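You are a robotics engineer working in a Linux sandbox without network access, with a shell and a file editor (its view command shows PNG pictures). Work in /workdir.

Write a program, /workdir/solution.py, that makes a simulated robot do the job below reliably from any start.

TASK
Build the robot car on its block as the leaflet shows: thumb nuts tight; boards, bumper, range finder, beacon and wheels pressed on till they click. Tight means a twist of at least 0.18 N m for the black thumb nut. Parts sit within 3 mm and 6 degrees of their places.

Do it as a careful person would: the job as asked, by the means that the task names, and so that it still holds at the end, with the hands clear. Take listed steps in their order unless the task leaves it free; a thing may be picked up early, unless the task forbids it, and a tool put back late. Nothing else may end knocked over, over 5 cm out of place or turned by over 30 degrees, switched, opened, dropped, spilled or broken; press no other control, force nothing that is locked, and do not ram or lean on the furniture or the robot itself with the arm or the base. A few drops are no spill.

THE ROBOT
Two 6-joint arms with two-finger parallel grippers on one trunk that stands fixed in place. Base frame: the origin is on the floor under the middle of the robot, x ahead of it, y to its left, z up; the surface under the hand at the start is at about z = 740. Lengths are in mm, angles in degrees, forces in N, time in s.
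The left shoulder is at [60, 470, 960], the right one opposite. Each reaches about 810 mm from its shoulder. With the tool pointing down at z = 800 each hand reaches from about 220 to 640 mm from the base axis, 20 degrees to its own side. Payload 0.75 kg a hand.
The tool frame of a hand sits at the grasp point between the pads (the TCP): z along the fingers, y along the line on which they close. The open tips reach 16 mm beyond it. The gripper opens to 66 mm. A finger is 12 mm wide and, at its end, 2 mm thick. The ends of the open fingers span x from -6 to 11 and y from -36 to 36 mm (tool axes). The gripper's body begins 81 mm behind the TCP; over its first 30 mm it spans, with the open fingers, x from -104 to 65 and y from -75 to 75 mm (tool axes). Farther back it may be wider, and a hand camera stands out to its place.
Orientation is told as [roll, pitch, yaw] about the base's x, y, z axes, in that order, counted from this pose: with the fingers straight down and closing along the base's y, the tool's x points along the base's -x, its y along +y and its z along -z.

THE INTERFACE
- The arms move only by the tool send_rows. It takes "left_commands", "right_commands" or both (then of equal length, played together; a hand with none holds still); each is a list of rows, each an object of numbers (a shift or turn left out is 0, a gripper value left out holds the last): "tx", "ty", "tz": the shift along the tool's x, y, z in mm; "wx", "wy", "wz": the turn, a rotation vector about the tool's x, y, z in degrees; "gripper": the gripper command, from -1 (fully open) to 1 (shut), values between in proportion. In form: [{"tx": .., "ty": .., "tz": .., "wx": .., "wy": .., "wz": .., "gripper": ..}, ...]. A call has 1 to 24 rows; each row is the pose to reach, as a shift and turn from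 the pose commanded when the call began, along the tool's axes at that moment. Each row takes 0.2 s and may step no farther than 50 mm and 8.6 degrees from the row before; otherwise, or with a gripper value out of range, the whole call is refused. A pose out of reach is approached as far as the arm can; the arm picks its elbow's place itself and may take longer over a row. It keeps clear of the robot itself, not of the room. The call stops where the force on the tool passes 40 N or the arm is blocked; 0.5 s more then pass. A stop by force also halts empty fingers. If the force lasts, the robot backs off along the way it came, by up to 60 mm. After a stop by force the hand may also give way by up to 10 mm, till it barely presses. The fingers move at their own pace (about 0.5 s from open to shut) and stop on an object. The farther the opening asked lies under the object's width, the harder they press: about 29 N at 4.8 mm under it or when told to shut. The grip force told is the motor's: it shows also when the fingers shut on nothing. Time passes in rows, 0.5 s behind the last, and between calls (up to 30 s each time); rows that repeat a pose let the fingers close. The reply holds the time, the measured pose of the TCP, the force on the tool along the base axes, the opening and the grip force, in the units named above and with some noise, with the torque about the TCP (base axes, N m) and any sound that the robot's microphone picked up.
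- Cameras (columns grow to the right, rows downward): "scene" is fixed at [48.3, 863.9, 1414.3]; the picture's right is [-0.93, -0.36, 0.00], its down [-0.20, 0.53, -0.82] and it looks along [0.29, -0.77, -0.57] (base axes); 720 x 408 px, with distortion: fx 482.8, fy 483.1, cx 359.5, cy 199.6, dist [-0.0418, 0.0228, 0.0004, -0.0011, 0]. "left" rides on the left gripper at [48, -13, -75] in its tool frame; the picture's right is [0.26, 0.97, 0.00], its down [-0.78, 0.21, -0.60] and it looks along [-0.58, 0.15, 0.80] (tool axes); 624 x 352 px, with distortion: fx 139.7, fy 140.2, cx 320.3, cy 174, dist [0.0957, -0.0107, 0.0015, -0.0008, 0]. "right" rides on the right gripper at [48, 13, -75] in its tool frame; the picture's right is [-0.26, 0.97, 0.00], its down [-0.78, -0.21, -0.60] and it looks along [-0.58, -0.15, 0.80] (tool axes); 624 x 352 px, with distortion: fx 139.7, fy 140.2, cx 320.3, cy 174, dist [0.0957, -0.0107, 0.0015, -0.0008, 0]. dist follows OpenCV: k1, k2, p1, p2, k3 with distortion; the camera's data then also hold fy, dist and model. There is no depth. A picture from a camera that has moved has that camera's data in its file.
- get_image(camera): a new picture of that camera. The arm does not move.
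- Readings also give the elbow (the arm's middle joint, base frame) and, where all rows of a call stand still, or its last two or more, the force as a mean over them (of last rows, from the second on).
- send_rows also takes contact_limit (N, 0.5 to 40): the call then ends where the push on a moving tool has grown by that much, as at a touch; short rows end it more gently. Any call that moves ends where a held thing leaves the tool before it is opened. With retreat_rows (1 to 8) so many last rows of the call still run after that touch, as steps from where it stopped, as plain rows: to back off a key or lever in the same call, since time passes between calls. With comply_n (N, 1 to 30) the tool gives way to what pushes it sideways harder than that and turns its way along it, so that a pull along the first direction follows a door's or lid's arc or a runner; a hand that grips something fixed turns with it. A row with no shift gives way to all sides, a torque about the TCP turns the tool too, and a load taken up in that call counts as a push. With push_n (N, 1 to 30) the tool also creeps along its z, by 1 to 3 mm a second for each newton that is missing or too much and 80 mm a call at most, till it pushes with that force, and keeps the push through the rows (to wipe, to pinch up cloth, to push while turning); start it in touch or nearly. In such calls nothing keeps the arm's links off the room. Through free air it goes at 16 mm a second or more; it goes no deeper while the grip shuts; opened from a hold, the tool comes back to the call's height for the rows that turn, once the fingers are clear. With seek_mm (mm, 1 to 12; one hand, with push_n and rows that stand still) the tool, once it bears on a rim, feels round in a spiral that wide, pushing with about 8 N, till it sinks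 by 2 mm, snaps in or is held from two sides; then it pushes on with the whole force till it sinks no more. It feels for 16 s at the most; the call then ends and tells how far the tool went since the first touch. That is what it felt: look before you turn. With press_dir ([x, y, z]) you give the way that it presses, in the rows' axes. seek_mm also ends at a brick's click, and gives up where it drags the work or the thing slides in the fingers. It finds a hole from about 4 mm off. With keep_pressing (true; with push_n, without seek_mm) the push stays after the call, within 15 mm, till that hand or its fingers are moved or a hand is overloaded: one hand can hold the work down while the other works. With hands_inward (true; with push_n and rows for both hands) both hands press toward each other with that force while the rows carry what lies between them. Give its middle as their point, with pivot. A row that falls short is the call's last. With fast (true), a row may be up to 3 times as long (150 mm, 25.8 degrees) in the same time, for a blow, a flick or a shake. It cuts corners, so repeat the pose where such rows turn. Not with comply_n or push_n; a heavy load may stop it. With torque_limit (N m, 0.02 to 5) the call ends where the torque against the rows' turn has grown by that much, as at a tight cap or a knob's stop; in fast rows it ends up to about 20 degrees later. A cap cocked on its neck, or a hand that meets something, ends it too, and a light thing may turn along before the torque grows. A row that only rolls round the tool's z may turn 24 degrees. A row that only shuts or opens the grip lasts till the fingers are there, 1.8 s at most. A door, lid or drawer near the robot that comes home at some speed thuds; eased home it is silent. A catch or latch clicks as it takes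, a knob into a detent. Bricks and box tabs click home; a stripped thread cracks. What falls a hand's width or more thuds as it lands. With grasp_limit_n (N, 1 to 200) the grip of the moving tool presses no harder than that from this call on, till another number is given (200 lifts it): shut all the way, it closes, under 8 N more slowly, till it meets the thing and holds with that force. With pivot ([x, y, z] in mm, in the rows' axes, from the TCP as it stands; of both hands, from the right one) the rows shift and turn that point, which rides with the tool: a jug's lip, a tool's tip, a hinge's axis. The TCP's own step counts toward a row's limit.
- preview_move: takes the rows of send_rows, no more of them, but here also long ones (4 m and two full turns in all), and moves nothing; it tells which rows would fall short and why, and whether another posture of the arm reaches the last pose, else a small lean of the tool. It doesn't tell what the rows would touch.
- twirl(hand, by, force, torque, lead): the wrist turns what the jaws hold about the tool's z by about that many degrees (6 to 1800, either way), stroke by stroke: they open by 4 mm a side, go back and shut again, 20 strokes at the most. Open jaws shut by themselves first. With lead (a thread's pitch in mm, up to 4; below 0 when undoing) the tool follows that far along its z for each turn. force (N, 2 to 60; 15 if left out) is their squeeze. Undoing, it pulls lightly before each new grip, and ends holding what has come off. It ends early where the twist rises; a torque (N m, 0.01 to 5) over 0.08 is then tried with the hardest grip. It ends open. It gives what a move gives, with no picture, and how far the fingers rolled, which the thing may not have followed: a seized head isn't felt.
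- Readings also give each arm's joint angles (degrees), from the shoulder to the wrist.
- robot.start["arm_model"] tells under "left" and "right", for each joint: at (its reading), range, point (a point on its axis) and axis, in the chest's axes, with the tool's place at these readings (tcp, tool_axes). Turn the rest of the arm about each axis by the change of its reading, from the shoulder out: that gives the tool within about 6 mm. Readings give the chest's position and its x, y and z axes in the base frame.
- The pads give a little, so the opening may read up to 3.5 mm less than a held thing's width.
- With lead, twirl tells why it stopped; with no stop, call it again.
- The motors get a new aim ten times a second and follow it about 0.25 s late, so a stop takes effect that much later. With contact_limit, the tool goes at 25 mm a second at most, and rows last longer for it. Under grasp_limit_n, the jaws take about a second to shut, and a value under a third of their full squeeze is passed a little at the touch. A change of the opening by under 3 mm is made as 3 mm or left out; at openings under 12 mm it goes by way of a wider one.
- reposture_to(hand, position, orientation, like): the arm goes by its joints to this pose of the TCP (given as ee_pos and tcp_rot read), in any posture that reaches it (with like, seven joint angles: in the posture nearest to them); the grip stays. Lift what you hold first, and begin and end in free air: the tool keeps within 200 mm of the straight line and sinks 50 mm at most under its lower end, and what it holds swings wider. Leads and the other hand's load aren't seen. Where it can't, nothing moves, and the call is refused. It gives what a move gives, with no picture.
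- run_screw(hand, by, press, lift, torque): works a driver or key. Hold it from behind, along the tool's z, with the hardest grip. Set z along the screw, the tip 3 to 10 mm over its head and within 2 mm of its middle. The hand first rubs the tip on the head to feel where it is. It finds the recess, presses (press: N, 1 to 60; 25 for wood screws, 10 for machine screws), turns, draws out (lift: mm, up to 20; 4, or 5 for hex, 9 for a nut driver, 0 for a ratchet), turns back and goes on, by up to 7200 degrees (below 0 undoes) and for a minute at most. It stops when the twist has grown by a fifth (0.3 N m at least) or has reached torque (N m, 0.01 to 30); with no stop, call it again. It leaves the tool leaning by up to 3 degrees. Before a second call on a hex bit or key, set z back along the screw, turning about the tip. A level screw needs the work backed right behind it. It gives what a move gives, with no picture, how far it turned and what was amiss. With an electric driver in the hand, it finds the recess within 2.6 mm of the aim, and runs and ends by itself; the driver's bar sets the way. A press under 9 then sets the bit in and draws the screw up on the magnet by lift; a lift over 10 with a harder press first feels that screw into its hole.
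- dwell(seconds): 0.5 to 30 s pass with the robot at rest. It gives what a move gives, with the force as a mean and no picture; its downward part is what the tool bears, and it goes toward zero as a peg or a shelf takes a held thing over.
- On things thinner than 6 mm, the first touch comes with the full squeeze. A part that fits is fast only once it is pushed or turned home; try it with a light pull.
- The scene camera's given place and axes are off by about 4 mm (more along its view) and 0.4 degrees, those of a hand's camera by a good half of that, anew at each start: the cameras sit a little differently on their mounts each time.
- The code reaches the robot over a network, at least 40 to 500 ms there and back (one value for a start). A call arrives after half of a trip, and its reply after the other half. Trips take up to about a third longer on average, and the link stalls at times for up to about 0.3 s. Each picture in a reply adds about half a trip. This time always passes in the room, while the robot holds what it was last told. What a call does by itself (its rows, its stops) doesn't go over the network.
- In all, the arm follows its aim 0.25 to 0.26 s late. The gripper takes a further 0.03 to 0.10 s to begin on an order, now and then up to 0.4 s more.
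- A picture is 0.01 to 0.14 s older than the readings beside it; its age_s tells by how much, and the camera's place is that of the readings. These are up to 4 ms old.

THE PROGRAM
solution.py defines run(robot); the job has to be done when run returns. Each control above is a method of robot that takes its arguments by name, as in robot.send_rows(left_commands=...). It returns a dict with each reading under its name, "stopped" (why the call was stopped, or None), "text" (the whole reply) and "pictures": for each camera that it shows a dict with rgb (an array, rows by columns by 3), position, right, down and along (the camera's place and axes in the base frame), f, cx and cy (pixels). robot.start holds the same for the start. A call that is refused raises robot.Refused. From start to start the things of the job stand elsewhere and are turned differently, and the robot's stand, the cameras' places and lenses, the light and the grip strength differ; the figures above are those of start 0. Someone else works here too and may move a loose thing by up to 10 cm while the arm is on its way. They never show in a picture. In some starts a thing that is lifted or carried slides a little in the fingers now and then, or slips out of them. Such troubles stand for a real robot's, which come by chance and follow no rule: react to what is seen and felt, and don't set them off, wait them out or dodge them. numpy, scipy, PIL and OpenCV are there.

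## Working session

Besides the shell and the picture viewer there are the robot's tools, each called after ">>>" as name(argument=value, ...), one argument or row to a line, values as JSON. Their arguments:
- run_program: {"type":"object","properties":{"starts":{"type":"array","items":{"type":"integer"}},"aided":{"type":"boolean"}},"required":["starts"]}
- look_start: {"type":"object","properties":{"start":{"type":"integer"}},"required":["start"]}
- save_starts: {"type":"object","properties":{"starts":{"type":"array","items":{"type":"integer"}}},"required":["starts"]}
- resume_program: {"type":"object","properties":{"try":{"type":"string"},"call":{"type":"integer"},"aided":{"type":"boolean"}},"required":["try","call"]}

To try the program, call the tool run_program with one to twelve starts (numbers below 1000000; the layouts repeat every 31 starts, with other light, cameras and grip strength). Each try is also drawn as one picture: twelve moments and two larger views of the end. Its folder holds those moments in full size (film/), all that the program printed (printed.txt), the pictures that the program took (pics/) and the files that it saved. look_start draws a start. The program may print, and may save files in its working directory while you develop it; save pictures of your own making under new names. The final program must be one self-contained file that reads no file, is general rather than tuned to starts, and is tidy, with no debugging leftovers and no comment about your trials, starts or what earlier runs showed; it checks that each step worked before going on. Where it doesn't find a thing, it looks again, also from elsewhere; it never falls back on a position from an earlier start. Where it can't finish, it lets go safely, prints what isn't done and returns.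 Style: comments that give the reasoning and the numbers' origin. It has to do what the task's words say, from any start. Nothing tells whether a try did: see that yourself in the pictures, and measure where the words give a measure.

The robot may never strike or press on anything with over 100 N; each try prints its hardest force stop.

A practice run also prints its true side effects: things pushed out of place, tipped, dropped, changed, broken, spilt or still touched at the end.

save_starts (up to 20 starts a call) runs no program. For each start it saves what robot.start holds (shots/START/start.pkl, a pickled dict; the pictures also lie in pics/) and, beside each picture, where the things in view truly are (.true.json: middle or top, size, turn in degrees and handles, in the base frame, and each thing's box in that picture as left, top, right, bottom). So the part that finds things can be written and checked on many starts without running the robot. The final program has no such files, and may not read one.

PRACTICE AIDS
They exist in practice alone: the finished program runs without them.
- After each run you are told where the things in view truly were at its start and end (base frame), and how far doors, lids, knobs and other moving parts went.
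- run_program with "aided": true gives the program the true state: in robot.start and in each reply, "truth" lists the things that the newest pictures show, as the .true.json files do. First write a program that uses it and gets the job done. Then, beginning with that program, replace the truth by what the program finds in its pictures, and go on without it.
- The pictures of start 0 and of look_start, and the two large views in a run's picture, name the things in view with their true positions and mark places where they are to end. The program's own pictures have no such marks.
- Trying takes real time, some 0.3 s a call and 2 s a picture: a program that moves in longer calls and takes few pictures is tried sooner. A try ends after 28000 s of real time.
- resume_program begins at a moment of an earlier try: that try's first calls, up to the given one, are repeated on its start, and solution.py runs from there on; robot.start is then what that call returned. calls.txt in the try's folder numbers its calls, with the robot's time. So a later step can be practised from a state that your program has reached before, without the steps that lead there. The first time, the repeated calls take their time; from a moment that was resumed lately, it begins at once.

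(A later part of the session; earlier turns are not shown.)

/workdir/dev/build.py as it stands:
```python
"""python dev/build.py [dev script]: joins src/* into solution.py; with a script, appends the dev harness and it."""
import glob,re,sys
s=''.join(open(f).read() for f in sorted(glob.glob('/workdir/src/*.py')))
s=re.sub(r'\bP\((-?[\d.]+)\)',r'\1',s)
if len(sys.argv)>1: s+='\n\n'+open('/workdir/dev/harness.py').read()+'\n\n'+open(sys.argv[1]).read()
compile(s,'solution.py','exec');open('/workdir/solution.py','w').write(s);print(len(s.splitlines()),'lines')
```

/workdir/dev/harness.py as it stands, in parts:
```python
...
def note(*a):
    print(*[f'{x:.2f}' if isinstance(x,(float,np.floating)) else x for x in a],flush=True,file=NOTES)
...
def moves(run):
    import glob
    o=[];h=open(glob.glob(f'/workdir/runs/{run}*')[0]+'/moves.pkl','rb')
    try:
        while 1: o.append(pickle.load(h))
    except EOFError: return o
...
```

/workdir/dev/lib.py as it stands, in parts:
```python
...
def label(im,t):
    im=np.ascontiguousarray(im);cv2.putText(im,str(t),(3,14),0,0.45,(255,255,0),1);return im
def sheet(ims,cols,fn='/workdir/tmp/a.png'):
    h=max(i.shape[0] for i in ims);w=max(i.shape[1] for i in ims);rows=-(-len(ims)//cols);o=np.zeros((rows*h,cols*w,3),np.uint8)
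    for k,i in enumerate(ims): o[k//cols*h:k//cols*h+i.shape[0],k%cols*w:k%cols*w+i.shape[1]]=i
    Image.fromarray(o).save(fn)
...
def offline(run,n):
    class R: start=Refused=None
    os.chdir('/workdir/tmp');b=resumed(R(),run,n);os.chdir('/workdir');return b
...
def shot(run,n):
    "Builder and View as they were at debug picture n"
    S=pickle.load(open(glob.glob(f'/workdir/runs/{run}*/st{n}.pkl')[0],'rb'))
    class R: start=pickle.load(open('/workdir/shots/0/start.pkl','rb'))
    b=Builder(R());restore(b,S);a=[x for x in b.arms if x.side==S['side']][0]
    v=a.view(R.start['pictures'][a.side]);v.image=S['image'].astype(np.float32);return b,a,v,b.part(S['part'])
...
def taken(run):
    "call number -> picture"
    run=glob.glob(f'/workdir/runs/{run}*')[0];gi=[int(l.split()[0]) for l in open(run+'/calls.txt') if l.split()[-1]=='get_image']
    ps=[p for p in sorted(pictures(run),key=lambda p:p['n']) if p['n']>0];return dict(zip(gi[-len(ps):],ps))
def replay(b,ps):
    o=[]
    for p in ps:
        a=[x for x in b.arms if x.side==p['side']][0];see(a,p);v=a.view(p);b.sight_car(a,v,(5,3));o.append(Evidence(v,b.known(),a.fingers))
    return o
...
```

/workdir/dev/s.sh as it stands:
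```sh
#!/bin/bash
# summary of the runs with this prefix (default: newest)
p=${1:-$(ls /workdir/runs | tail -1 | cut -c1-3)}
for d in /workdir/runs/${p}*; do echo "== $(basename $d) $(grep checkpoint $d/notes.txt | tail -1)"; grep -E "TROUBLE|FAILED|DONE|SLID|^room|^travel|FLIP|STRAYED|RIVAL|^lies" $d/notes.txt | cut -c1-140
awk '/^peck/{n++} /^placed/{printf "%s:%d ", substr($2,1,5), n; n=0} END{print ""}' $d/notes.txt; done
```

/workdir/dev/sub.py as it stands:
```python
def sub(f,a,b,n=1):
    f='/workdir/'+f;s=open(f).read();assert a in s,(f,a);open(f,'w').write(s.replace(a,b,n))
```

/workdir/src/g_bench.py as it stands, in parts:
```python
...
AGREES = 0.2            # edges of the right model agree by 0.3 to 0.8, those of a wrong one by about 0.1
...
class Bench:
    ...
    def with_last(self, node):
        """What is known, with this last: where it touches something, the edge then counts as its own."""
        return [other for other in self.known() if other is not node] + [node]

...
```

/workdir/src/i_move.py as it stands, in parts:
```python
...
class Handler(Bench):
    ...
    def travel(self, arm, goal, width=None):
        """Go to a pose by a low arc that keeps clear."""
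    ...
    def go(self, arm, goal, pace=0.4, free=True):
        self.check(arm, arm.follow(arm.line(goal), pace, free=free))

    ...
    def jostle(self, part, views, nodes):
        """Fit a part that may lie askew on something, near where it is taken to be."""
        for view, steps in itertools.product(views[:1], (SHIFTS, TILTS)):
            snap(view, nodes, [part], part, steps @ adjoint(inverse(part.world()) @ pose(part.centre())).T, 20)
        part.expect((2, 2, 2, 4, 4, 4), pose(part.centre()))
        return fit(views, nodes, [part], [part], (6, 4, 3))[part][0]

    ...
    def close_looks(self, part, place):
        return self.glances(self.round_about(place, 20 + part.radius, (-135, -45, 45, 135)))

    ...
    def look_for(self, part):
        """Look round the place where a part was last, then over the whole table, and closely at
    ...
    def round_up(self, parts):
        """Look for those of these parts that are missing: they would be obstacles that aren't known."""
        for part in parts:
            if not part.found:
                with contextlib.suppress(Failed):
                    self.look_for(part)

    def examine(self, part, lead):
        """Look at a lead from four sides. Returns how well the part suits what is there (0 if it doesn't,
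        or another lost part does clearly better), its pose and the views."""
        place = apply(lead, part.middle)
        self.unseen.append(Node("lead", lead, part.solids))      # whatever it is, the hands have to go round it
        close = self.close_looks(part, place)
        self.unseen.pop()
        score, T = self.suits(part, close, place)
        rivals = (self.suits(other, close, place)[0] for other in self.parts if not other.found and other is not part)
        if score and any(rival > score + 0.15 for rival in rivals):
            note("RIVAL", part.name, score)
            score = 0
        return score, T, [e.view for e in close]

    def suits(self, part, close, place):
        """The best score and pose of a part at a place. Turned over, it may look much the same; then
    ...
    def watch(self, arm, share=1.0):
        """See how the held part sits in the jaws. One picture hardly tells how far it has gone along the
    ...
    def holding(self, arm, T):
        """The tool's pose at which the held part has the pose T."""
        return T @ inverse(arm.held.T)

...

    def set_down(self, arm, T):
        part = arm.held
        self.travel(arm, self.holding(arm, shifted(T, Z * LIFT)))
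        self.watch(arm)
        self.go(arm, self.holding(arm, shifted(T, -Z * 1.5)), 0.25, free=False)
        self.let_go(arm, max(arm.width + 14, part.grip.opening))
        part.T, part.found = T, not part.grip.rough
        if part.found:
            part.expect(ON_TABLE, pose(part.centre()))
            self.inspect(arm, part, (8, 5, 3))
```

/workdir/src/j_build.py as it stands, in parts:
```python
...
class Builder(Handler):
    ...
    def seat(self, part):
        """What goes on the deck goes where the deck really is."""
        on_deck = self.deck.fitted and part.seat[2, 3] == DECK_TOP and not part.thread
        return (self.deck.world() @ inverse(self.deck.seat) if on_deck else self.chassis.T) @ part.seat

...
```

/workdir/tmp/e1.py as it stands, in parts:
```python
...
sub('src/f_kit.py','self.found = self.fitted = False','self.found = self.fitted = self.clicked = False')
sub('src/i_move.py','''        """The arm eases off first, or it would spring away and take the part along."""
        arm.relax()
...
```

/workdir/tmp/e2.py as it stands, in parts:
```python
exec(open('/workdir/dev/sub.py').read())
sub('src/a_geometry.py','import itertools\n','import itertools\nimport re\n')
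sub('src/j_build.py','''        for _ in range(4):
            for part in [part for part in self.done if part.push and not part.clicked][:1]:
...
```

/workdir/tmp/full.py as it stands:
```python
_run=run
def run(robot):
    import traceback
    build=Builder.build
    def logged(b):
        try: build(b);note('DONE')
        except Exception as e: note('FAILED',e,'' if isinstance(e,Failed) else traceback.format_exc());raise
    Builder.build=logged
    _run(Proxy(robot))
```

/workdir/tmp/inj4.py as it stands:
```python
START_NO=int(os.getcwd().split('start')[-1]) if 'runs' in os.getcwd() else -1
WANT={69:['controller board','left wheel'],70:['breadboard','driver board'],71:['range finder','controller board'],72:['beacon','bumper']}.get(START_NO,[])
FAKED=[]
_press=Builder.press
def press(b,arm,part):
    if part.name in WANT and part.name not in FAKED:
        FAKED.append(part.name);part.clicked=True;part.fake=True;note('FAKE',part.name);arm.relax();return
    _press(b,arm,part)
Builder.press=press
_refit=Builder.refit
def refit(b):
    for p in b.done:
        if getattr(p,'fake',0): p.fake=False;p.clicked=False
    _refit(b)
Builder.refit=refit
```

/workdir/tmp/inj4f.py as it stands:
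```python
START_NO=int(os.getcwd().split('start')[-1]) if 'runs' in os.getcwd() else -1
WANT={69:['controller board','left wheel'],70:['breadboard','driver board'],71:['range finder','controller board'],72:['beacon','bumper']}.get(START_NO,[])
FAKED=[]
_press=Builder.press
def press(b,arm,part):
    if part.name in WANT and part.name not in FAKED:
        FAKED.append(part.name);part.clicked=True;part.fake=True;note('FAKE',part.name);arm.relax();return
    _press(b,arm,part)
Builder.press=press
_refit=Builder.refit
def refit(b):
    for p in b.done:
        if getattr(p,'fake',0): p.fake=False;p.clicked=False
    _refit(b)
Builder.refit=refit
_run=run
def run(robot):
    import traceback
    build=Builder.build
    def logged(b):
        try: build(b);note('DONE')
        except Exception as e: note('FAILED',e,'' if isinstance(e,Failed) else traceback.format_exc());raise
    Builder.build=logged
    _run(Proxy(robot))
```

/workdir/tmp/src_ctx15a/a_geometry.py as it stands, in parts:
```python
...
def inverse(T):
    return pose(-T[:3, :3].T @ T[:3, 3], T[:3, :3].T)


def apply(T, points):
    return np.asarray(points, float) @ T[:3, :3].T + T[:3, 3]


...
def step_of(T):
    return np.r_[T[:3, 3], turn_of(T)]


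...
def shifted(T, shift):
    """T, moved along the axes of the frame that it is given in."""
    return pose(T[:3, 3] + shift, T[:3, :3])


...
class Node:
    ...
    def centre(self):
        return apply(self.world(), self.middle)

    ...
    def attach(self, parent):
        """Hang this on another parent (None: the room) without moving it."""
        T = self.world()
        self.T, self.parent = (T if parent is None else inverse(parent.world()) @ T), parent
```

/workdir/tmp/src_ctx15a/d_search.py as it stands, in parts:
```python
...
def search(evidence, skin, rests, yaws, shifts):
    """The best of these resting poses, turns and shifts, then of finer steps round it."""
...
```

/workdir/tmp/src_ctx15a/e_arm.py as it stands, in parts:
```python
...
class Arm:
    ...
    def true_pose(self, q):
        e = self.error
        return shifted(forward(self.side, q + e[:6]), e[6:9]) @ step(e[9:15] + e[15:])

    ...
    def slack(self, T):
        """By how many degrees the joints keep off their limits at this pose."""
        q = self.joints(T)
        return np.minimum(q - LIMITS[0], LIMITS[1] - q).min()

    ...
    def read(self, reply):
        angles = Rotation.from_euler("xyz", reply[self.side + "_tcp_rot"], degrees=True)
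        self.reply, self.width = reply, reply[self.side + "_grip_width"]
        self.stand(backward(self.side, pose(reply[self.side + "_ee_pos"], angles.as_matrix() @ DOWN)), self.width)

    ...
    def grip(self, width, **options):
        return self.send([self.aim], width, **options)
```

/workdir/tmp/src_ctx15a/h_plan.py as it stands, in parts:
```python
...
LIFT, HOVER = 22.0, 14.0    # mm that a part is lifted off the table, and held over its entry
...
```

>>> run_program(
  starts=[69,70,71,72,73,74],
)

```text
start 69: the program ran to its end; ended at 2566 s after 1170 calls; force stops 0; side effects: none; picture: runs/071_start69/film.png
truly, at the start (base frame, mm): drive motor middle [588.0, 119.0, 751.0], turned -169.0 degrees; drive motor middle [609.0, -175.0, 751.0], turned 32.0 degrees; motor clamp middle [690.0, 235.0, 749.0], turned 11.0 degrees; cell pack middle [509.0, 96.0, 755.0], turned -87.0 degrees; short spacer middle [376.0, 242.0, 746.0], turned -87.0 degrees; long spacer middle [460.0, 66.0, 760.0], turned 176.0 degrees; car deck middle [614.0, -431.0, 771.0], turned -100.0 degrees; purple battery middle [340.0, 210.0, 763.0], turned -68.0 degrees; kit wheel middle [522.0, 177.0, 773.0], turned 89.0 degrees; kit wheel middle [588.0, -266.0, 773.0], turned 95.0 degrees; driver board middle [492.0, 289.0, 755.0], turned -127.0 degrees; bumper middle [296.0, -79.0, 750.0], turned 24.0 degrees; black thumb nut middle [352.0, -265.0, 747.0], turned -109.0 degrees; black thumb nut middle [390.0, -151.0, 747.0], turned 59.0 degrees; kit breadboard middle [333.0, 54.0, 745.0], turned -5.0 degrees; controller board middle [476.0, -245.0, 750.0], turned -116.0 degrees
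truly, at the end (base frame, mm): drive motor middle [570.0, -4.0, 795.0], turned 18.0 degrees; drive motor middle [570.0, -94.0, 795.0], turned 167.0 degrees; motor clamp middle [587.0, -49.0, 809.0], turned -90.0 degrees; cell pack middle [517.0, -50.0, 799.0], turned -90.0 degrees; car deck middle [512.0, -49.0, 834.0], turned -90.0 degrees; purple battery middle [614.0, -49.0, 850.0], turned 90.0 degrees; kit wheel middle [592.0, 20.0, 795.0], turned 180.0 degrees; kit wheel middle [592.0, -119.0, 795.0], turned 1.0 degrees; driver board middle [471.0, -50.0, 799.0], turned -90.0 degrees; bumper middle [408.0, -50.0, 794.0], turned -90.0 degrees; black thumb nut middle [437.0, -50.0, 835.0], turned -65.0 degrees; black thumb nut middle [587.0, -49.0, 834.0], turned -176.0 degrees; kit breadboard middle [477.0, -49.0, 832.0], turned -90.0 degrees; controller board middle [540.0, -50.0, 837.0], turned -90.0 degrees; range finder middle [409.0, -49.0, 842.0], turned -90.0 degrees; beacon middle [438.0, -79.0, 844.0], turned 174.0 degrees
The front nut took a twist of 0.38 N m.
The rear nut took a twist of 0.26 N m.
Trouble: the controller board has come loose.
Trouble: the breadboard has slid too far in the jaws.
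Trouble: the left wheel has come loose.
Trouble: the left wheel is caught.
The car is built.

start 70: the program ran to its end; ended at 2663 s after 1010 calls; force stops 0; side effects: none; picture: runs/071_start70/film.png
truly, at the start (base frame, mm): drive motor middle [587.0, 201.0, 751.0], turned -177.0 degrees; drive motor middle [577.0, -52.0, 751.0], turned 6.0 degrees; motor clamp middle [555.0, 364.0, 749.0], turned 150.0 degrees; cell pack middle [455.0, 183.0, 755.0], turned -64.0 degrees; short spacer middle [596.0, 153.0, 746.0], turned -108.0 degrees; long spacer middle [401.0, 351.0, 760.0], turned 169.0 degrees; car deck middle [420.0, -343.0, 771.0], turned -75.0 degrees; purple battery middle [241.0, 323.0, 763.0], turned 93.0 degrees; kit wheel middle [559.0, 288.0, 773.0], turned 109.0 degrees; kit wheel middle [578.0, -202.0, 773.0], turned 102.0 degrees; driver board middle [378.0, 209.0, 755.0], turned -62.0 degrees; bumper middle [448.0, 282.0, 750.0], turned -9.0 degrees; black thumb nut middle [514.0, 172.0, 747.0], turned -66.0 degrees; black thumb nut middle [239.0, 16.0, 747.0], turned 141.0 degrees; kit breadboard middle [470.0, -72.0, 745.0], turned -89.0 degrees; controller board middle [403.0, -175.0, 750.0], turned -109.0 degrees
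truly, at the end (base frame, mm): drive motor middle [569.0, 95.0, 795.0], turned 19.0 degrees; drive motor middle [569.0, 5.0, 795.0], turned 162.0 degrees; motor clamp middle [586.0, 50.0, 809.0], turned 90.0 degrees; cell pack middle [517.0, 50.0, 799.0], turned -90.0 degrees; long spacer middle [436.0, 50.0, 804.0], turned 12.0 degrees; car deck middle [511.0, 50.0, 834.0], turned -90.0 degrees; purple battery middle [241.0, 323.0, 763.0], turned 93.0 degrees; kit wheel middle [559.0, 288.0, 773.0], turned 109.0 degrees; kit wheel middle [578.0, -202.0, 773.0], turned 102.0 degrees; driver board middle [470.0, 50.0, 799.0], turned -90.0 degrees; bumper middle [407.0, 50.0, 794.0], turned -90.0 degrees; black thumb nut middle [586.0, 50.0, 834.0], turned -130.0 degrees; black thumb nut middle [436.0, 50.0, 835.0], turned -140.0 degrees; kit breadboard middle [475.0, 50.0, 834.0], turned -90.0 degrees; controller board middle [538.0, 49.0, 837.0], turned -90.0 degrees; range finder middle [339.0, -44.0, 749.0], turned -90.0 degrees
Trouble: the driver board has come loose.
The front nut took a twist of 0.33 N m.
The rear nut took a twist of 0.27 N m.
Trouble: the breadboard has come loose.
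Trouble: the breadboard can't be found.
Trouble: the breadboard can't be found.
Trouble: the breadboard can't be found.
Stopped: the breadboard couldn't be fitted.
Not done: breadboard, battery, beacon, range finder, left wheel, right wheel.

start 71: the program ran to its end; ended at 2209 s after 1036 calls; force stops 1, the hardest at 40 N; side effects: none; picture: runs/071_start71/film.png
truly, at the start (base frame, mm): drive motor middle [598.0, 165.0, 751.0], turned 142.0 degrees; drive motor middle [589.0, -86.0, 751.0], turned -2.0 degrees; motor clamp middle [585.0, 382.0, 749.0], turned -129.0 degrees; cell pack middle [381.0, 471.0, 755.0], turned 33.0 degrees; short spacer middle [413.0, -67.0, 746.0], turned 175.0 degrees; long spacer middle [349.0, 116.0, 760.0], turned 130.0 degrees; car deck middle [402.0, -341.0, 771.0], turned -57.0 degrees; purple battery middle [468.0, 471.0, 763.0], turned -15.0 degrees; kit wheel middle [566.0, 264.0, 773.0], turned 128.0 degrees; kit wheel middle [494.0, -80.0, 773.0], turned 64.0 degrees; driver board middle [292.0, 216.0, 755.0], turned 140.0 degrees; bumper middle [348.0, 355.0, 750.0], turned 40.0 degrees; black thumb nut middle [729.0, -244.0, 747.0], turned -45.0 degrees; black thumb nut middle [582.0, -249.0, 747.0], turned 24.0 degrees; kit breadboard middle [476.0, 259.0, 745.0], turned 78.0 degrees; controller board middle [472.0, -174.0, 750.0], turned 23.0 degrees
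truly, at the end (base frame, mm): drive motor middle [570.0, 95.0, 795.0], turned 15.0 degrees; drive motor middle [569.0, 6.0, 795.0], turned 168.0 degrees; motor clamp middle [587.0, 51.0, 809.0], turned 89.0 degrees; cell pack middle [517.0, 51.0, 799.0], turned 90.0 degrees; car deck middle [512.0, 51.0, 834.0], turned -90.0 degrees; purple battery middle [613.0, 51.0, 850.0], turned -90.0 degrees; kit wheel middle [591.0, 120.0, 795.0], turned -180.0 degrees; kit wheel middle [590.0, -19.0, 795.0], turned 0.0 degrees; driver board middle [471.0, 50.0, 799.0], turned -90.0 degrees; bumper middle [408.0, 51.0, 794.0], turned -90.0 degrees; black thumb nut middle [587.0, 50.0, 834.0], turned 177.0 degrees; black thumb nut middle [437.0, 50.0, 835.0], turned -18.0 degrees; kit breadboard middle [476.0, 50.0, 832.0], turned -90.0 degrees; controller board middle [539.0, 50.0, 837.0], turned -89.0 degrees; range finder middle [408.0, 50.0, 842.0], turned -90.0 degrees; beacon middle [437.0, 20.0, 844.0], turned -179.0 degrees
Trouble: the right arm was stopped (stopped in row 10 (right hand): the force on the tool passed its limit at 40 N (the readings are from after the stop); the commanded pose is now the measured one).
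The front nut took a twist of 0.39 N m.
The rear nut took a twist of 0.42 N m.
Trouble: the controller board has come loose.
Trouble: the range finder has come loose.
The car is built.

start 72: the program ran to its end; ended at 2216 s after 981 calls; force stops 0; side effects: none; picture: runs/071_start72/film.png
truly, at the start (base frame, mm): drive motor middle [598.0, 105.0, 751.0], turned -176.0 degrees; drive motor middle [581.0, -185.0, 751.0], turned 3.0 degrees; motor clamp middle [387.0, 74.0, 749.0], turned 40.0 degrees; cell pack middle [399.0, 169.0, 755.0], turned 107.0 degrees; short spacer middle [284.0, -37.0, 746.0], turned 51.0 degrees; long spacer middle [603.0, 36.0, 760.0], turned -45.0 degrees; car deck middle [471.0, -443.0, 771.0], turned -69.0 degrees; purple battery middle [448.0, 319.0, 763.0], turned 16.0 degrees; kit wheel middle [494.0, 71.0, 773.0], turned 56.0 degrees; kit wheel middle [615.0, -251.0, 773.0], turned 89.0 degrees; driver board middle [276.0, 200.0, 755.0], turned 112.0 degrees; bumper middle [609.0, 191.0, 750.0], turned -147.0 degrees; black thumb nut middle [622.0, -130.0, 747.0], turned 38.0 degrees; black thumb nut middle [365.0, -154.0, 747.0], turned 4.0 degrees; kit breadboard middle [660.0, -367.0, 745.0], turned 99.0 degrees; controller board middle [501.0, -295.0, 750.0], turned -92.0 degrees
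truly, at the end (base frame, mm): drive motor middle [570.0, -5.0, 795.0], turned 16.0 degrees; drive motor middle [570.0, -95.0, 795.0], turned 170.0 degrees; motor clamp middle [587.0, -50.0, 809.0], turned 91.0 degrees; cell pack middle [518.0, -50.0, 799.0], turned 90.0 degrees; long spacer middle [437.0, -49.0, 804.0], turned -20.0 degrees; car deck middle [512.0, -49.0, 834.0], turned -90.0 degrees; purple battery middle [613.0, -49.0, 850.0], turned -90.0 degrees; kit wheel middle [591.0, 20.0, 795.0], turned 180.0 degrees; kit wheel middle [592.0, -119.0, 795.0], turned 1.0 degrees; driver board middle [471.0, -50.0, 799.0], turned -90.0 degrees; bumper middle [408.0, -50.0, 794.0], turned -89.0 degrees; black thumb nut middle [587.0, -50.0, 834.0], turned -126.0 degrees; black thumb nut middle [437.0, -50.0, 835.0], turned 18.0 degrees; kit breadboard middle [476.0, -49.0, 832.0], turned -90.0 degrees; controller board middle [539.0, -50.0, 837.0], turned -90.0 degrees; range finder middle [408.0, -49.0, 842.0], turned -90.0 degrees
Trouble: the bumper has come loose.
The front nut took a twist of 0.43 N m.
The rear nut took a twist of 0.34 N m.
Trouble: the beacon has come loose.
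The car is built.

start 73: the program ran to its end; ended at 1838 s after 891 calls; force stops 0; side effects: none; picture: runs/071_start73/film.png
truly, at the start (base frame, mm): drive motor middle [631.0, 76.0, 751.0], turned 174.0 degrees; drive motor middle [568.0, -180.0, 751.0], turned 5.0 degrees; motor clamp middle [275.0, 123.0, 749.0], turned -54.0 degrees; cell pack middle [626.0, 305.0, 755.0], turned -75.0 degrees; long spacer middle [365.0, -171.0, 760.0], turned -41.0 degrees; car deck middle [528.0, -452.0, 771.0], turned -78.0 degrees; purple battery middle [690.0, 174.0, 763.0], turned -121.0 degrees; kit wheel middle [616.0, 145.0, 773.0], turned 121.0 degrees; kit wheel middle [597.0, -243.0, 773.0], turned 81.0 degrees; driver board middle [262.0, 22.0, 755.0], turned -79.0 degrees; bumper middle [488.0, 180.0, 750.0], turned -34.0 degrees; black thumb nut middle [334.0, 23.0, 747.0], turned 4.0 degrees; black thumb nut middle [469.0, -210.0, 747.0], turned 6.0 degrees; kit breadboard middle [391.0, 107.0, 745.0], turned 109.0 degrees; controller board middle [496.0, -289.0, 750.0], turned 60.0 degrees; range finder middle [399.0, -271.0, 749.0], turned 156.0 degrees
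truly, at the end (base frame, mm): drive motor middle [569.0, -5.0, 795.0], turned 15.0 degrees; drive motor middle [570.0, -95.0, 795.0], turned 169.0 degrees; motor clamp middle [587.0, -49.0, 809.0], turned -90.0 degrees; cell pack middle [517.0, -50.0, 799.0], turned -90.0 degrees; car deck middle [512.0, -49.0, 834.0], turned -90.0 degrees; purple battery middle [613.0, -49.0, 850.0], turned 90.0 degrees; kit wheel middle [590.0, 20.0, 795.0], turned 0.0 degrees; kit wheel middle [591.0, -119.0, 795.0], turned 1.0 degrees; bumper middle [408.0, -50.0, 794.0], turned -90.0 degrees; black thumb nut middle [587.0, -50.0, 834.0], turned -115.0 degrees; black thumb nut middle [437.0, -50.0, 835.0], turned -51.0 degrees; kit breadboard middle [476.0, -50.0, 832.0], turned -90.0 degrees; controller board middle [539.0, -50.0, 837.0], turned -90.0 degrees; range finder middle [408.0, -50.0, 842.0], turned -90.0 degrees; beacon middle [437.0, -80.0, 844.0], turned -47.0 degrees; car chassis middle [512.0, -50.0, 802.0], turned -90.0 degrees
The front nut took a twist of 0.30 N m.
The rear nut took a twist of 0.35 N m.
The car is built.

start 74: the program ran to its end; ended at 421 s after 139 calls; force stops 0; side effects: none; picture: runs/071_start74/film.png
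truly, at the start (base frame, mm): drive motor middle [579.0, 55.0, 751.0], turned -165.0 degrees; drive motor middle [630.0, -149.0, 751.0], turned 20.0 degrees; motor clamp middle [289.0, -56.0, 749.0], turned -19.0 degrees; cell pack middle [470.0, 410.0, 755.0], turned 56.0 degrees; short spacer middle [423.0, 112.0, 746.0], turned -160.0 degrees; long spacer middle [545.0, 214.0, 760.0], turned 107.0 degrees; car deck middle [556.0, -420.0, 771.0], turned -85.0 degrees; purple battery middle [453.0, 212.0, 763.0], turned -177.0 degrees; kit wheel middle [629.0, 166.0, 773.0], turned 93.0 degrees; kit wheel middle [601.0, -254.0, 773.0], turned 86.0 degrees; driver board middle [540.0, 315.0, 755.0], turned -67.0 degrees; bumper middle [312.0, 173.0, 750.0], turned 32.0 degrees; black thumb nut middle [545.0, -173.0, 747.0], turned 177.0 degrees; black thumb nut middle [453.0, -161.0, 747.0], turned 166.0 degrees; kit breadboard middle [312.0, -231.0, 745.0], turned 166.0 degrees; controller board middle [455.0, -278.0, 750.0], turned -91.0 degrees
truly, at the end (base frame, mm): drive motor middle [669.0, 7.0, 754.0], turned -83.0 degrees; drive motor middle [630.0, -149.0, 751.0], turned 20.0 degrees; motor clamp middle [289.0, -56.0, 749.0], turned -19.0 degrees; short spacer middle [423.0, 112.0, 746.0], turned -160.0 degrees; long spacer middle [545.0, 214.0, 760.0], turned 107.0 degrees; car deck middle [556.0, -420.0, 771.0], turned -85.0 degrees; purple battery middle [453.0, 212.0, 763.0], turned -177.0 degrees; kit wheel middle [629.0, 166.0, 773.0], turned 93.0 degrees; kit wheel middle [601.0, -254.0, 773.0], turned 86.0 degrees; driver board middle [540.0, 315.0, 755.0], turned -67.0 degrees; bumper middle [312.0, 173.0, 750.0], turned 32.0 degrees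; black thumb nut middle [545.0, -173.0, 747.0], turned 177.0 degrees; black thumb nut middle [453.0, -161.0, 747.0], turned 166.0 degrees; kit breadboard middle [312.0, -231.0, 745.0], turned 166.0 degrees; controller board middle [455.0, -278.0, 750.0], turned -91.0 degrees; range finder middle [328.0, -124.0, 749.0], turned 156.0 degrees
Trouble: the left motor has slid too far in the jaws.
Trouble: no hand has the reach and the room for the left motor.
Trouble: no hand has the reach and the room for the left motor.
Trouble: no hand has the reach and the room for the left motor.
Stopped: the left motor couldn't be fitted.
Not done: left motor, right motor, cell pack, motor clamp, bumper, driver board, long spacer, short spacer, deck, front nut, rear nut, controller board, breadboard, battery, beacon, range finder, left wheel, right wheel.
```

```bash
cd /workdir; sed -n '/^== checkpoint/,$p' runs/071_start74/notes.txt | grep -v "^examine" | cut -c1-190 | head -50; grep "heard" runs/071_start74/log.txt; grep -c "heard.*pop" runs/071*/log.txt
```

```text
== checkpoint 47 found
leg left motor left 14.96 True lean [43, 43] [ 4.  0. 14.] slant 12 
there? left motor 0.49 else 0.44 0.23 0.44
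  #49 see 0.47/148 chass 0.37 tool [0.0 -0.8 0.5 -0.2 -0.0 0.0] part [0.0 -0.7 -0.0 -0.0 -0.0 -0.2]
  #51 see 0.43/180 chass 0.28 tool [-0.2 -0.3 0.4 -0.0 0.1 -0.0] part [0.2 0.3 -0.0 0.0 -0.0 0.6]
gripping left motor [-0.4   0.04 -0.6 ]
width 17.40 18.61
  #56 see 0.35/184 chass 0.25 tool [0.1 0.1 0.1 0.0 -0.0 -0.0] part [0.6 0.3 0.1 -4.9 0.3 -5.2]
TILTED [-3.84 -1.59  0.  ] 1.66
  #58 see 0.36/191 chass 0.48 tool [-0.0 0.0 -0.0 0.0 0.0 0.0] part [0.1 0.0 -0.0 -1.0 0.1 -1.0]
room 5.75 [-51.28  70.56  28.03  37.54  57.18 -73.06]
TROUBLE the left motor has slid too far in the jaws
  #61 see 0.43/202 chass 0.46 tool [-0.3 -0.1 0.2 0.0 -0.0 0.0] part [0.2 0.1 0.3 0.3 -0.9 0.1]
  #66 see 0.00/157 chass 0.55 tool [0.3 0.1 -0.0 -0.0 0.0 0.0] part [0.3 0.5 0.0 -0.0 0.0 -0.4]
chassis? [0.53 0.53 0.53] [ 0.    0.05 -0.08 -0.25  0.03 -0.  ] 
votes 237.16
lies left motor True 0.87 [653.   9. 751.] [-0. -0.  1.] 0.04
TROUBLE no hand has the reach and the room for the left motor
chassis? [0.54 0.54 0.54] [-0.01 -0.04 -0.12 -0.12 -0.04  0.04] 
votes 185.10
lies left motor True 0.80 [653.   9. 751.] [-0. -0.  1.] 0.09
TROUBLE no hand has the reach and the room for the left motor
chassis? [0.55 0.55 0.55] [ 0.   -0.01 -0.1  -0.08  0.03  0.  ] 
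votes 308.23
lies left motor True 0.87 [654.   8. 751.] [-0. -0.  1.] 0.07
TROUBLE no hand has the reach and the room for the left motor
FAILED the left motor couldn't be fitted 
runs/071_start69/log.txt:0
runs/071_start70/log.txt:0
runs/071_start71/log.txt:0
runs/071_start72/log.txt:0
runs/071_start73/log.txt:0
runs/071_start74/log.txt:0
```

```bash
cd /workdir && cat > tmp/q.py <<'E'
exec(open('/workdir/dev/lib.py').read())
np.set_printoptions(precision=1,suppress=True,linewidth=200)
run='071_start74'
T=taken(run)
ks=[k for k in T if 49<=k<=90];print(ks)
sheet([label(cv2.resize(T[k]['rgb'],None,fx=.8,fy=.8,interpolation=cv2.INTER_AREA),k) for k in [51,56,58,61,66,ks[8]]],3)
b,a,v,p=shot(run,61)
for m in moves(run):
    if 56<=m['n']<=68:
        print(m['n'],a.true_pose(m['q'])[:3,3],'q',m['q'],'aim-q',m['aims'][-1]-m['q'],'F',m['F'],m.get('w'),m['t'])
print(m.keys())
E
python tmp/q.py; grep -E "^####|grip_width" runs/071_start74/log.txt | grep -A1 -E "#### (5[2-9]|6[0-8]) " | cut -c1-80 | paste - - | grep -v "^--" | head -20
```

```text
[49, 51, 56, 58, 61, 66, 68, 70, 72, 75, 77, 80, 85, 90]
57 [548.9   0.3 832.6] q [-50.9  66.6  32.3  36.8  55.8 -72.4] aim-q [-0.1 -0.7 -0.4  0.2 -0.3 -0. ] F [-10.8, 12.4, 3.2] None 144.3
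59 [549.2  -0.3 855.8] q [-50.9  64.8  31.3  35.6  57.6 -70.1] aim-q [-0.1 -2.3 -1.3  0.   0.4  0.1] F [6.7, -8.1, -7.5] None 146.5
60 [567.4  46.7 861.9] q [-49.   70.1  20.1  39.3  71.2 -80.5] aim-q [ 0.2 -0.4 -1.   0.3  0.   0.3] F [2.9, -3.3, 2.3] None 148.8
62 [571.3  41.2 866. ] q [-48.9  69.3  21.1  39.1  68.6 -81.9] aim-q [ 0.2 -1.7 -2.  -0.2  0.5  0.7] F [14.4, -18.7, -4.9] None 151.0
63 [570.6  41.7 863.2] q [-48.9  69.6  21.   38.9  68.8 -82. ] aim-q [ 0.  -1.8 -0.3  0.3 -0.3  0.2] F [12.2, -15.6, -2.8] None 152.2
64 [569.7  42.5 856.6] q [-48.9  69.3  22.7  39.   68.  -82.1] aim-q [ 0.  -1.5 -2.   0.2  0.5  0.3] F [8.0, -9.7, -4.5] None 153.4
65 [537.6  36.1 887. ] q [-51.6  58.9  37.6  40.8  66.6 -87.3] aim-q [-0.  -2.2 -0.7  0.2  0.5  0.2] F [19.8, -25.2, -3.3] None 156.0
67 [581.2 126.  935.3] q [ -31.6   51.3   34.3   -4.3   73.5 -115.9] aim-q [ 0.2 -2.2 -0.9 -0.5  0.3 -0. ] F [17.0, -10.9, -1.4] None 160.4
dict_keys(['n', 'side', 'q0', 'a0', 'aims', 'q', 'lag', 'F', 'M', 't', 'held', 'stopped'])
#### 52 send_rows {'left_commands': 6} 	left_grip_width: 33.0
left_grip_width: 33.0	--
#### 54 send_rows {'left_commands': 1} 	left_grip_width: 17.4
left_grip_width: 17.4	--
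#### 56 get_image {'camera': 'left'} 	#### 57 send_rows {'left_commands': 9} 
left_grip_width: 17.4	--
#### 58 get_image {'camera': 'left'} 	#### 59 send_rows {'left_commands': 6} 
left_grip_width: 17.4	--
#### 60 send_rows {'left_commands': 7} 	left_grip_width: 17.4
#### 62 send_rows {'left_commands': 6} 	left_grip_width: 17.4
left_grip_width: 17.4	--
#### 64 send_rows {'left_commands': 1} 	left_grip_width: 32.2
left_grip_width: 32.2	--
#### 66 get_image {'camera': 'left'} 	#### 67 send_rows {'left_commands': 16} 
left_grip_width: 66.0	--
#### 68 get_image {'camera': 'left'} 	#### 69 send_rows {'left_commands': 22} 
```

View /workdir/tmp/a.png

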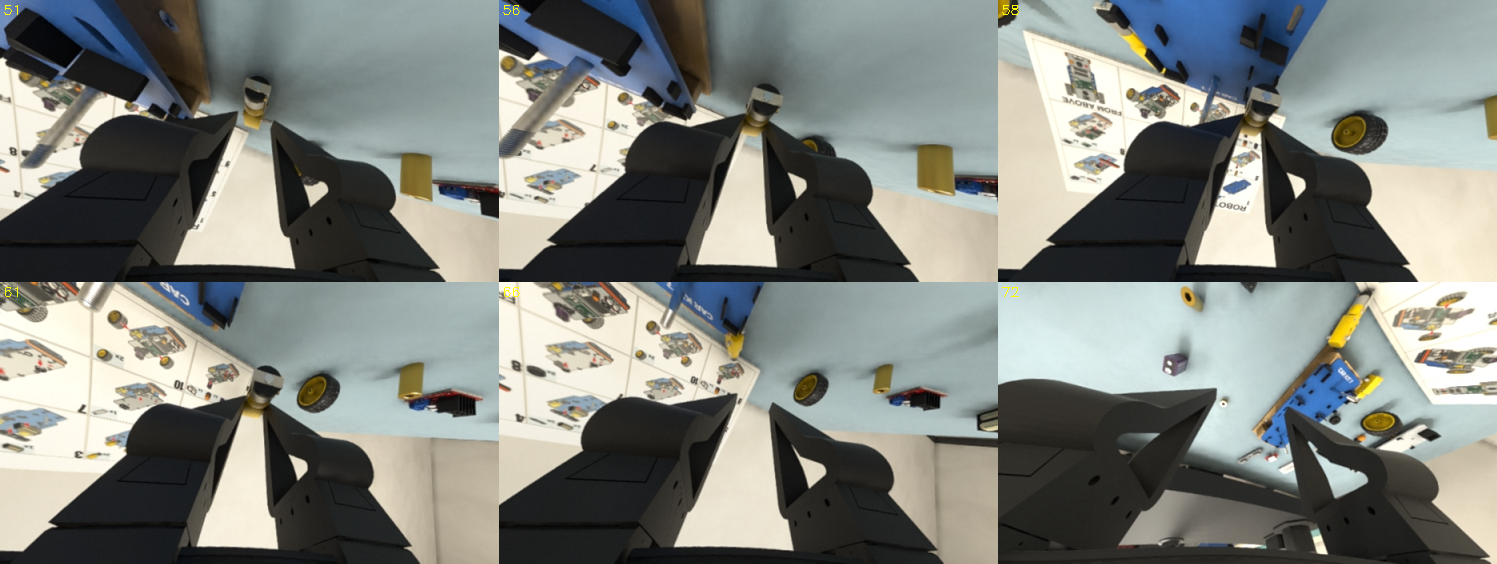

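```bash
cd /workdir && sed -n '/^FAKE breadboard/,$p' runs/071_start70/notes.txt | cut -c1-130 | awk '!/^examine/ || ++n<=14' | head -40; echo; grep -n -B12 -A6 "TROUBLE" runs/071_start71/notes.txt | grep -v examine | cut -c1-170 | head -30
```

```text
FAKE breadboard
  #701 see 0.43/191 deck 0.56 tool [-0.1 -0.2 -0.1 0.0 0.0 0.1] part [-0.1 0.5 0.2 0.0 -0.0 -0.2]
car 0.37
chassis? [0.55 0.55 0.55] [-0.06 -0.01 -0.08 -0.1   0.06  0.09] 
examine breadboard 0.07 0.14 0.04 [678.  62. 776.] [-0.2 -0.4  0.9]
examine breadboard 0.06 0.12 0.05 [678.  62. 773.] [-0.   0.4  0.9]
examine breadboard 0.05 0.15 0.02 [676.  67. 776.] [-0.9 -0.2  0.4]
examine breadboard 0.06 0.17 0.03 [675.  61. 778.] [ 0.4 -0.6  0.7]
examine breadboard 0.08 0.11 0.05 [675.  62. 781.] [-0.1 -0.2  1. ]
examine breadboard -0.00 0.10 -0.05 [676.  59. 777.] [ 0.  -0.2 -1. ]
examine breadboard 0.02 0.10 0.07 [676.  62. 779.] [0. 0. 1.]
examine breadboard 0.04 0.10 0.07 [678.  61. 775.] [-0. -0.  1.]
examine breadboard 0.02 0.14 0.03 [674.  68. 779.] [-1.   0.   0.1]
examine breadboard 0.03 0.10 0.07 [677.  60. 777.] [-0.  0.  1.]
examine breadboard 0.00 0.09 0.05 [673.  69. 763.] [ 1. -0.  0.]
examine breadboard 0.03 0.11 0.07 [677.  62. 772.] [0. 0. 1.]
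examine breadboard 0.05 0.10 0.07 [677.  62. 779.] [0. 0. 1.]
examine breadboard -0.01 0.10 -0.03 [677.  59. 778.] [-0. -0. -1.]
chassis? [0.46 0.46 0.45] [-0.12  0.08 -0.22  0.05  0.1   0.06] 
TROUBLE the breadboard can't be found
chassis? [0.55 0.55 0.55] [-0.05 -0.02 -0.06 -0.12  0.05  0.09] 
chassis? [0.46 0.46 0.46] [-0.1   0.01 -0.2  -0.02  0.08  0.05] 
TROUBLE the breadboard can't be found
chassis? [0.55 0.55 0.55] [-0.05 -0.15 -0.07 -0.24  0.06  0.05] 
chassis? [0.45 0.45 0.45] [-0.08  0.06 -0.12  0.05  0.06  0.04] 
TROUBLE the breadboard can't be found
FAILED the breadboard couldn't be fitted 

37-car 0.54
38-placed left motor 0.48 else 0.45 [-0.18 -0.98  0.43] -0.50
39-== checkpoint 70 left motor
40-leg right motor right 13.71 True lean [31, 31] [-20.    0.   13.5] slant 6 
41-there? right motor 0.32 else 0.31 0.13 0.38
42-  #74 see 0.29/162 chass 0.44 tool [-0.1 -0.0 0.1 -0.1 0.1 0.0] part [-0.0 -0.2 -0.1 -0.0 0.0 0.2]
43-  #76 see 0.29/204 chass 0.43 tool [-0.1 -0.1 -0.0 -0.0 0.1 -0.0] part [0.0 -0.4 -0.1 -0.0 0.0 -0.3]
44-gripping right motor [ 0.42 -0.09 -0.06]
45-width 15.80 18.30
46-  #81 see 0.32/212 chass 0.45 tool [-0.3 -0.1 0.0 -0.0 0.0 -0.0] part [1.0 0.4 0.6 -0.2 -0.2 0.7]
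47-  #83 see 0.28/220 chass 0.36 tool [-0.8 0.9 -0.2 -0.0 -0.0 -0.0] part [0.1 0.2 0.3 0.4 -0.7 0.3]
48-  #85 see 0.29/220 chass 0.34 tool [-0.4 -0.0 -0.2 0.0 -0.0 0.0] part [-0.0 0.1 -0.0 0.2 0.0 0.2]
49:TROUBLE the right arm was stopped (stopped in row 10 (right hand): the force on the tool passed its limit at 40 N (the readings are from after the stop); the commanded
50-short by [ -2.41  -1.55 -16.44]
51-  #90 see 0.30/209 chass 0.40 tool [0.4 -0.6 -0.0 -0.0 0.1 -0.1] part [-0.0 -0.1 -0.3 -1.0 0.9 -0.1]
52-  #95 see 0.32/154 chass 0.45 tool [0.1 0.0 0.0 -0.0 0.0 -0.1] part [4.4 -2.9 -0.0 -0.0 0.0 0.1]
53-chassis? [0.48 0.48 0.48] [ 0.08 -0.12 -0.03  0.06  0.09 -0.11] 
```

```bash
cd /workdir && bash dev/s.sh 071 | grep -v "^room" | cut -c1-150; grep -h REPLAN runs/071*/notes.txt
```

```text
== 071_start69 == checkpoint 1157 right wheel
travel right 0.00 20.00 -0.70 [263.  -4. 783.] [461. -47. 823.]
lies controller board True 1.09 [533. -47. 839.] [-0.02  0.    1.  ] 88.43
FLIP -2.99
FLIP -4.35
TROUBLE the breadboard has slid too far in the jaws
lies breadboard True 1.82 [326.  56. 745.] [-0. -0.  1.] -0.37
lies left wheel True 0.95 [585.  24. 795.] [0.42 0.01 0.91] 22.48
TROUBLE the left wheel is caught
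lies left wheel True 1.03 [600.  29. 774.] [-0.21 -0.    0.98] 1.25
DONE
left:1 right:1 cell:1 motor:1 long:3 short:1 deck:1 front:1 front:0 rear:1 rear:0 batte:9 
== 071_start70 == checkpoint 678 controller board
lies driver board True 0.65 [468.  50. 800.] [ 0.01 -0.01  1.  ] 45.36
TROUBLE the breadboard can't be found
TROUBLE the breadboard can't be found
TROUBLE the breadboard can't be found
FAILED the breadboard couldn't be fitted 
left:1 right:1 cell:2 motor:1 long:4 short:2 deck:1 front:1 front:0 rear:1 rear:0 
== 071_start71 == checkpoint 1023 right wheel
SLID left motor 0.10 [0.37 0.33] [-3.03  0.17 -4.23  0.03 -3.24  0.01] 17.20
TROUBLE the right arm was stopped (stopped in row 10 (right hand): the force on the tool passed its limit at 40 N (the readings are from aft
lies right motor True 1.12 [578. -83. 750.] [-0.  0.  1.] -0.32
lies controller board True 1.17 [524.  57. 839.] [-0.01 -0.    1.  ] 88.26
FLIP -6.57
lies range finder True 0.76 [393.  57. 844.] [-0.01  0.01  1.  ] 89.91
DONE
left:2 right:1 cell:1 motor:1 long:3 short:2 deck:1 front:1 front:0 rear:2 rear:0 batte:4 
== 071_start72 == checkpoint 968 right wheel
lies range finder True 0.91 [ 405. -312.  750.] [1. 0. 0.] 0.66
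lies bumper True 1.39 [412. -54. 795.] [0.02 0.   1.  ] 45.06
travel left 0.22 13.51 -0.70 [600.  37. 800.] [434. -51. 895.]
FLIP -72.20
lies beacon True 0.95 [439. -84. 846.] [0.01 0.   1.  ] 90.09
DONE
left:2 right:1 cell:1 motor:1 long:6 short:1 deck:1 front:1 front:0 rear:2 rear:0 batte:3 
== 071_start73 == checkpoint 878 right wheel
travel right 0.00 20.00 -0.70 [257.  27. 781.] [465. -46. 824.]
SLID short spacer 0.19 [0.56 0.23] [ 0.45 -0.02 -1.23 -0.02 19.37  0.02] 13.90
FLIP -50.80
DONE
left:1 right:1 cell:5 motor:1 long:3 short:3 deck:1 front:1 front:0 rear:1 rear:0 batte:3 
== 071_start74 == checkpoint 47 found
TROUBLE the left motor has slid too far in the jaws
lies left motor True 0.87 [653.   9. 751.] [-0. -0.  1.] 0.04
TROUBLE no hand has the reach and the room for the left motor
lies left motor True 0.80 [653.   9. 751.] [-0. -0.  1.] 0.09
TROUBLE no hand has the reach and the room for the left motor
lies left motor True 0.87 [654.   8. 751.] [-0. -0.  1.] 0.07
TROUBLE no hand has the reach and the room for the left motor
FAILED the left motor couldn't be fitted 
```

```bash
cd /workdir && grep -B1 "TROUBLE.*slid too far" runs/06*/notes.txt runs/07*/notes.txt | grep -v "^--" | cut -c6-140; cat > tmp/q.py <<'E'
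import glob,re,numpy as np
rows=[]
for f in sorted(glob.glob('runs/06[2-9]*/notes.txt')+glob.glob('runs/07*/notes.txt')):
    L=open(f).read().splitlines()
    for i,l in enumerate(L):
        if (m:=re.match(r'leg (\w+ motor) (\w+) ([\d.]+) True lean \[(\d+), (\d+)\] \[(.*)\] slant (\d+)',l)):
            tot=np.zeros(6);seen=False
            for x in L[i+1:i+14]:
                if x.startswith('width'): seen=True
                if x.startswith(('peck','TROUBLE')): break
                if seen and (k:=re.search(r'part \[(.*)\]',x)): tot+=np.array(k[1].split(),float)
            if seen: rows.append((int(m[7]),round(float(m[6].split()[0])),round(np.hypot(tot[3],tot[5]),1),float(m[3])))
import collections
d=collections.defaultdict(list)
for s,x,t,c in rows: d[s,x].append(float(t))
for k in sorted(d): print(k,len(d[k]),sorted(d[k])[::max(1,len(d[k])//10)])
E
python tmp/q.py
```

```text
061_start18/notes.txt-room 3.40 [ 39.78  67.52  20.    10.56  79.03 130.21]
061_start18/notes.txt:TROUBLE the controller board has slid too far in the jaws
061_start19/notes.txt-room -1.29 [ -55.01   69.49   20.     -1.86   94.52 -145.55]
061_start19/notes.txt:TROUBLE the bumper has slid too far in the jaws
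068_start52/notes.txt-room 6.41 [-50.67  72.72  20.    25.49  69.31 117.32]
068_start52/notes.txt:TROUBLE the left motor has slid too far in the jaws
071_start69/notes.txt-room 3.69 [-44.69  67.11  20.   -18.04  79.77  43.61]
071_start69/notes.txt:TROUBLE the breadboard has slid too far in the jaws
071_start74/notes.txt-room 5.75 [-51.28  70.56  28.03  37.54  57.18 -73.06]
071_start74/notes.txt:TROUBLE the left motor has slid too far in the jaws
(0, -27) 8 [0.0, 0.0, 0.0, 0.1, 0.1, 0.1, 0.1, 1.3]
(0, -20) 16 [0.0, 0.0, 0.1, 0.1, 0.1, 0.1, 0.1, 0.1, 0.1, 0.1, 0.1, 0.2, 0.3, 0.4, 0.4, 0.4]
(0, 4) 53 [0.0, 0.1, 0.1, 0.1, 0.2, 0.2, 0.2, 0.2, 0.3, 0.3, 0.4]
(0, 9) 4 [0.1, 0.2, 0.2, 0.5]
(6, -20) 6 [0.7, 0.7, 0.8, 0.9, 1.3, 1.4]
(6, 4) 2 [0.4, 1.4]
(12, -27) 7 [0.2, 0.4, 0.8, 0.8, 0.8, 1.8, 2.2]
(12, -20) 5 [0.4, 0.4, 0.5, 4.5, 7.4]
(12, 4) 2 [6.4, 8.6]
```

```bash
cd /workdir && cat > tmp/e.py <<'E'
exec(open('/workdir/dev/sub.py').read())
sub('src/i_move.py','''    def set_down(self, arm, T):
        part = arm.held
        self.travel(arm, self.holding(arm, shifted(T, Z * LIFT)))
        self.watch(arm)
        self.go(arm, self.holding(arm, shifted(T, -Z * 1.5)), 0.25, free=False)
''','''    def set_down(self, arm, T):
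        """A part that has turned in the jaws is put down level. Where that takes more reach than the arm has,
        the hand would stay far up; so it keeps to the plan, and the part tips back when it is let go."""
        def tool(height):
            level, planned = self.holding(arm, shifted(T, Z * height)), T @ part.grip.T
            lowest = apply(planned @ part.T, part.corners)[:, 2].min() - apply(T, part.corners)[:, 2].min()
            note("AS PLANNED", lowest) if arm.slack(self.holding(arm, T)) <= 0.3 else None
            return level if arm.slack(self.holding(arm, T)) > 0.3 else shifted(planned, Z * (height - lowest))

        part = arm.held
        self.travel(arm, tool(LIFT))
        self.watch(arm)
        self.go(arm, tool(-1.5), 0.25, free=False)
''')
sub('src/j_build.py','''        try:
            self.look_for(part)
        finally:
            self.round_up(others)
''','''        try:
            self.look_for(part)
        except Failed:
            if not self.lies_in_guides(part):
                raise
        finally:
            self.round_up(others)

    def lies_in_guides(self, part):
        """A part that has the colour of what lies under it only shows by its edges."""
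        part.T, part.found = self.seat(part), True
        views = [e.view for e in self.close_looks(part, part.centre())]
        agreement = self.jostle(part, views, self.with_last(part))
        note("IN GUIDES?", part.name, agreement, step_of(inverse(self.seat(part)) @ part.T))
        part.found = agreement > 1.5 * AGREES
        return part.found
''')
E
python tmp/e.py; cat > tmp/q.py <<'E'
exec(open('/workdir/dev/lib.py').read())
np.set_printoptions(precision=1,suppress=True,linewidth=200)
# agreement of the seat hypothesis, occupied or empty, in the views of a search
for run,cp,lo,hi,what in (('071_start70',678,702,712,'occupied'),('071_start70',678,0,0,'')):
    if not lo: continue
    T=taken(run);ks=[k for k in T if lo<=k<=hi];b=offline(run,cp);p=b.part('breadboard');p.found=False
    ev=replay(b,[T[k] for k in ks]);p.attach(None);p.T=b.seat(p)
    print(what,ks,b.jostle(p,[e.view for e in ev],b.with_last(p)),step_of(inverse(b.seat(p))@p.T))
    for name in ('battery','beacon','range finder','left wheel'):
        q=b.part(name);q.T=b.seat(q);print(' empty',name,b.jostle(q,[e.view for e in ev],b.with_last(q)));q.found=False
# empty breadboard seat: pictures while the controller was fitted
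T=taken(run);b=offline(run,678);ks=[k for k in T if 660<=k<=678][-3:];p=b.part('breadboard');p.found=False
ev=replay(b,[T[k] for k in ks[-1:]]);p.T=b.seat(p);print('empty',ks,b.jostle(p,[e.view for e in ev],b.with_last(p)))
E
python tmp/q.py
```

```text
occupied [704, 706, 708] 0.5495296283474239 [ 0.  -0.2  1.2 -0.3 -0.3 -0.1]
 empty battery 0.2498301744852824
 empty beacon 0.25981871906092185
 empty range finder 0.12334263058917504
 empty left wheel 0.011856980861362587
empty [669, 671, 678] 0.1705454822302621
```

```bash
cd /workdir && sed -i "s/^WANT=.*/WANT={75:['breadboard']}.get(START_NO,[])/" tmp/inj4.py && cat tmp/inj4.py tmp/full.py > tmp/inj4f.py && python dev/build.py tmp/inj4f.py && python -c "import ast;ast.parse(open('solution.py').read())"
```

```text
2844 lines
```

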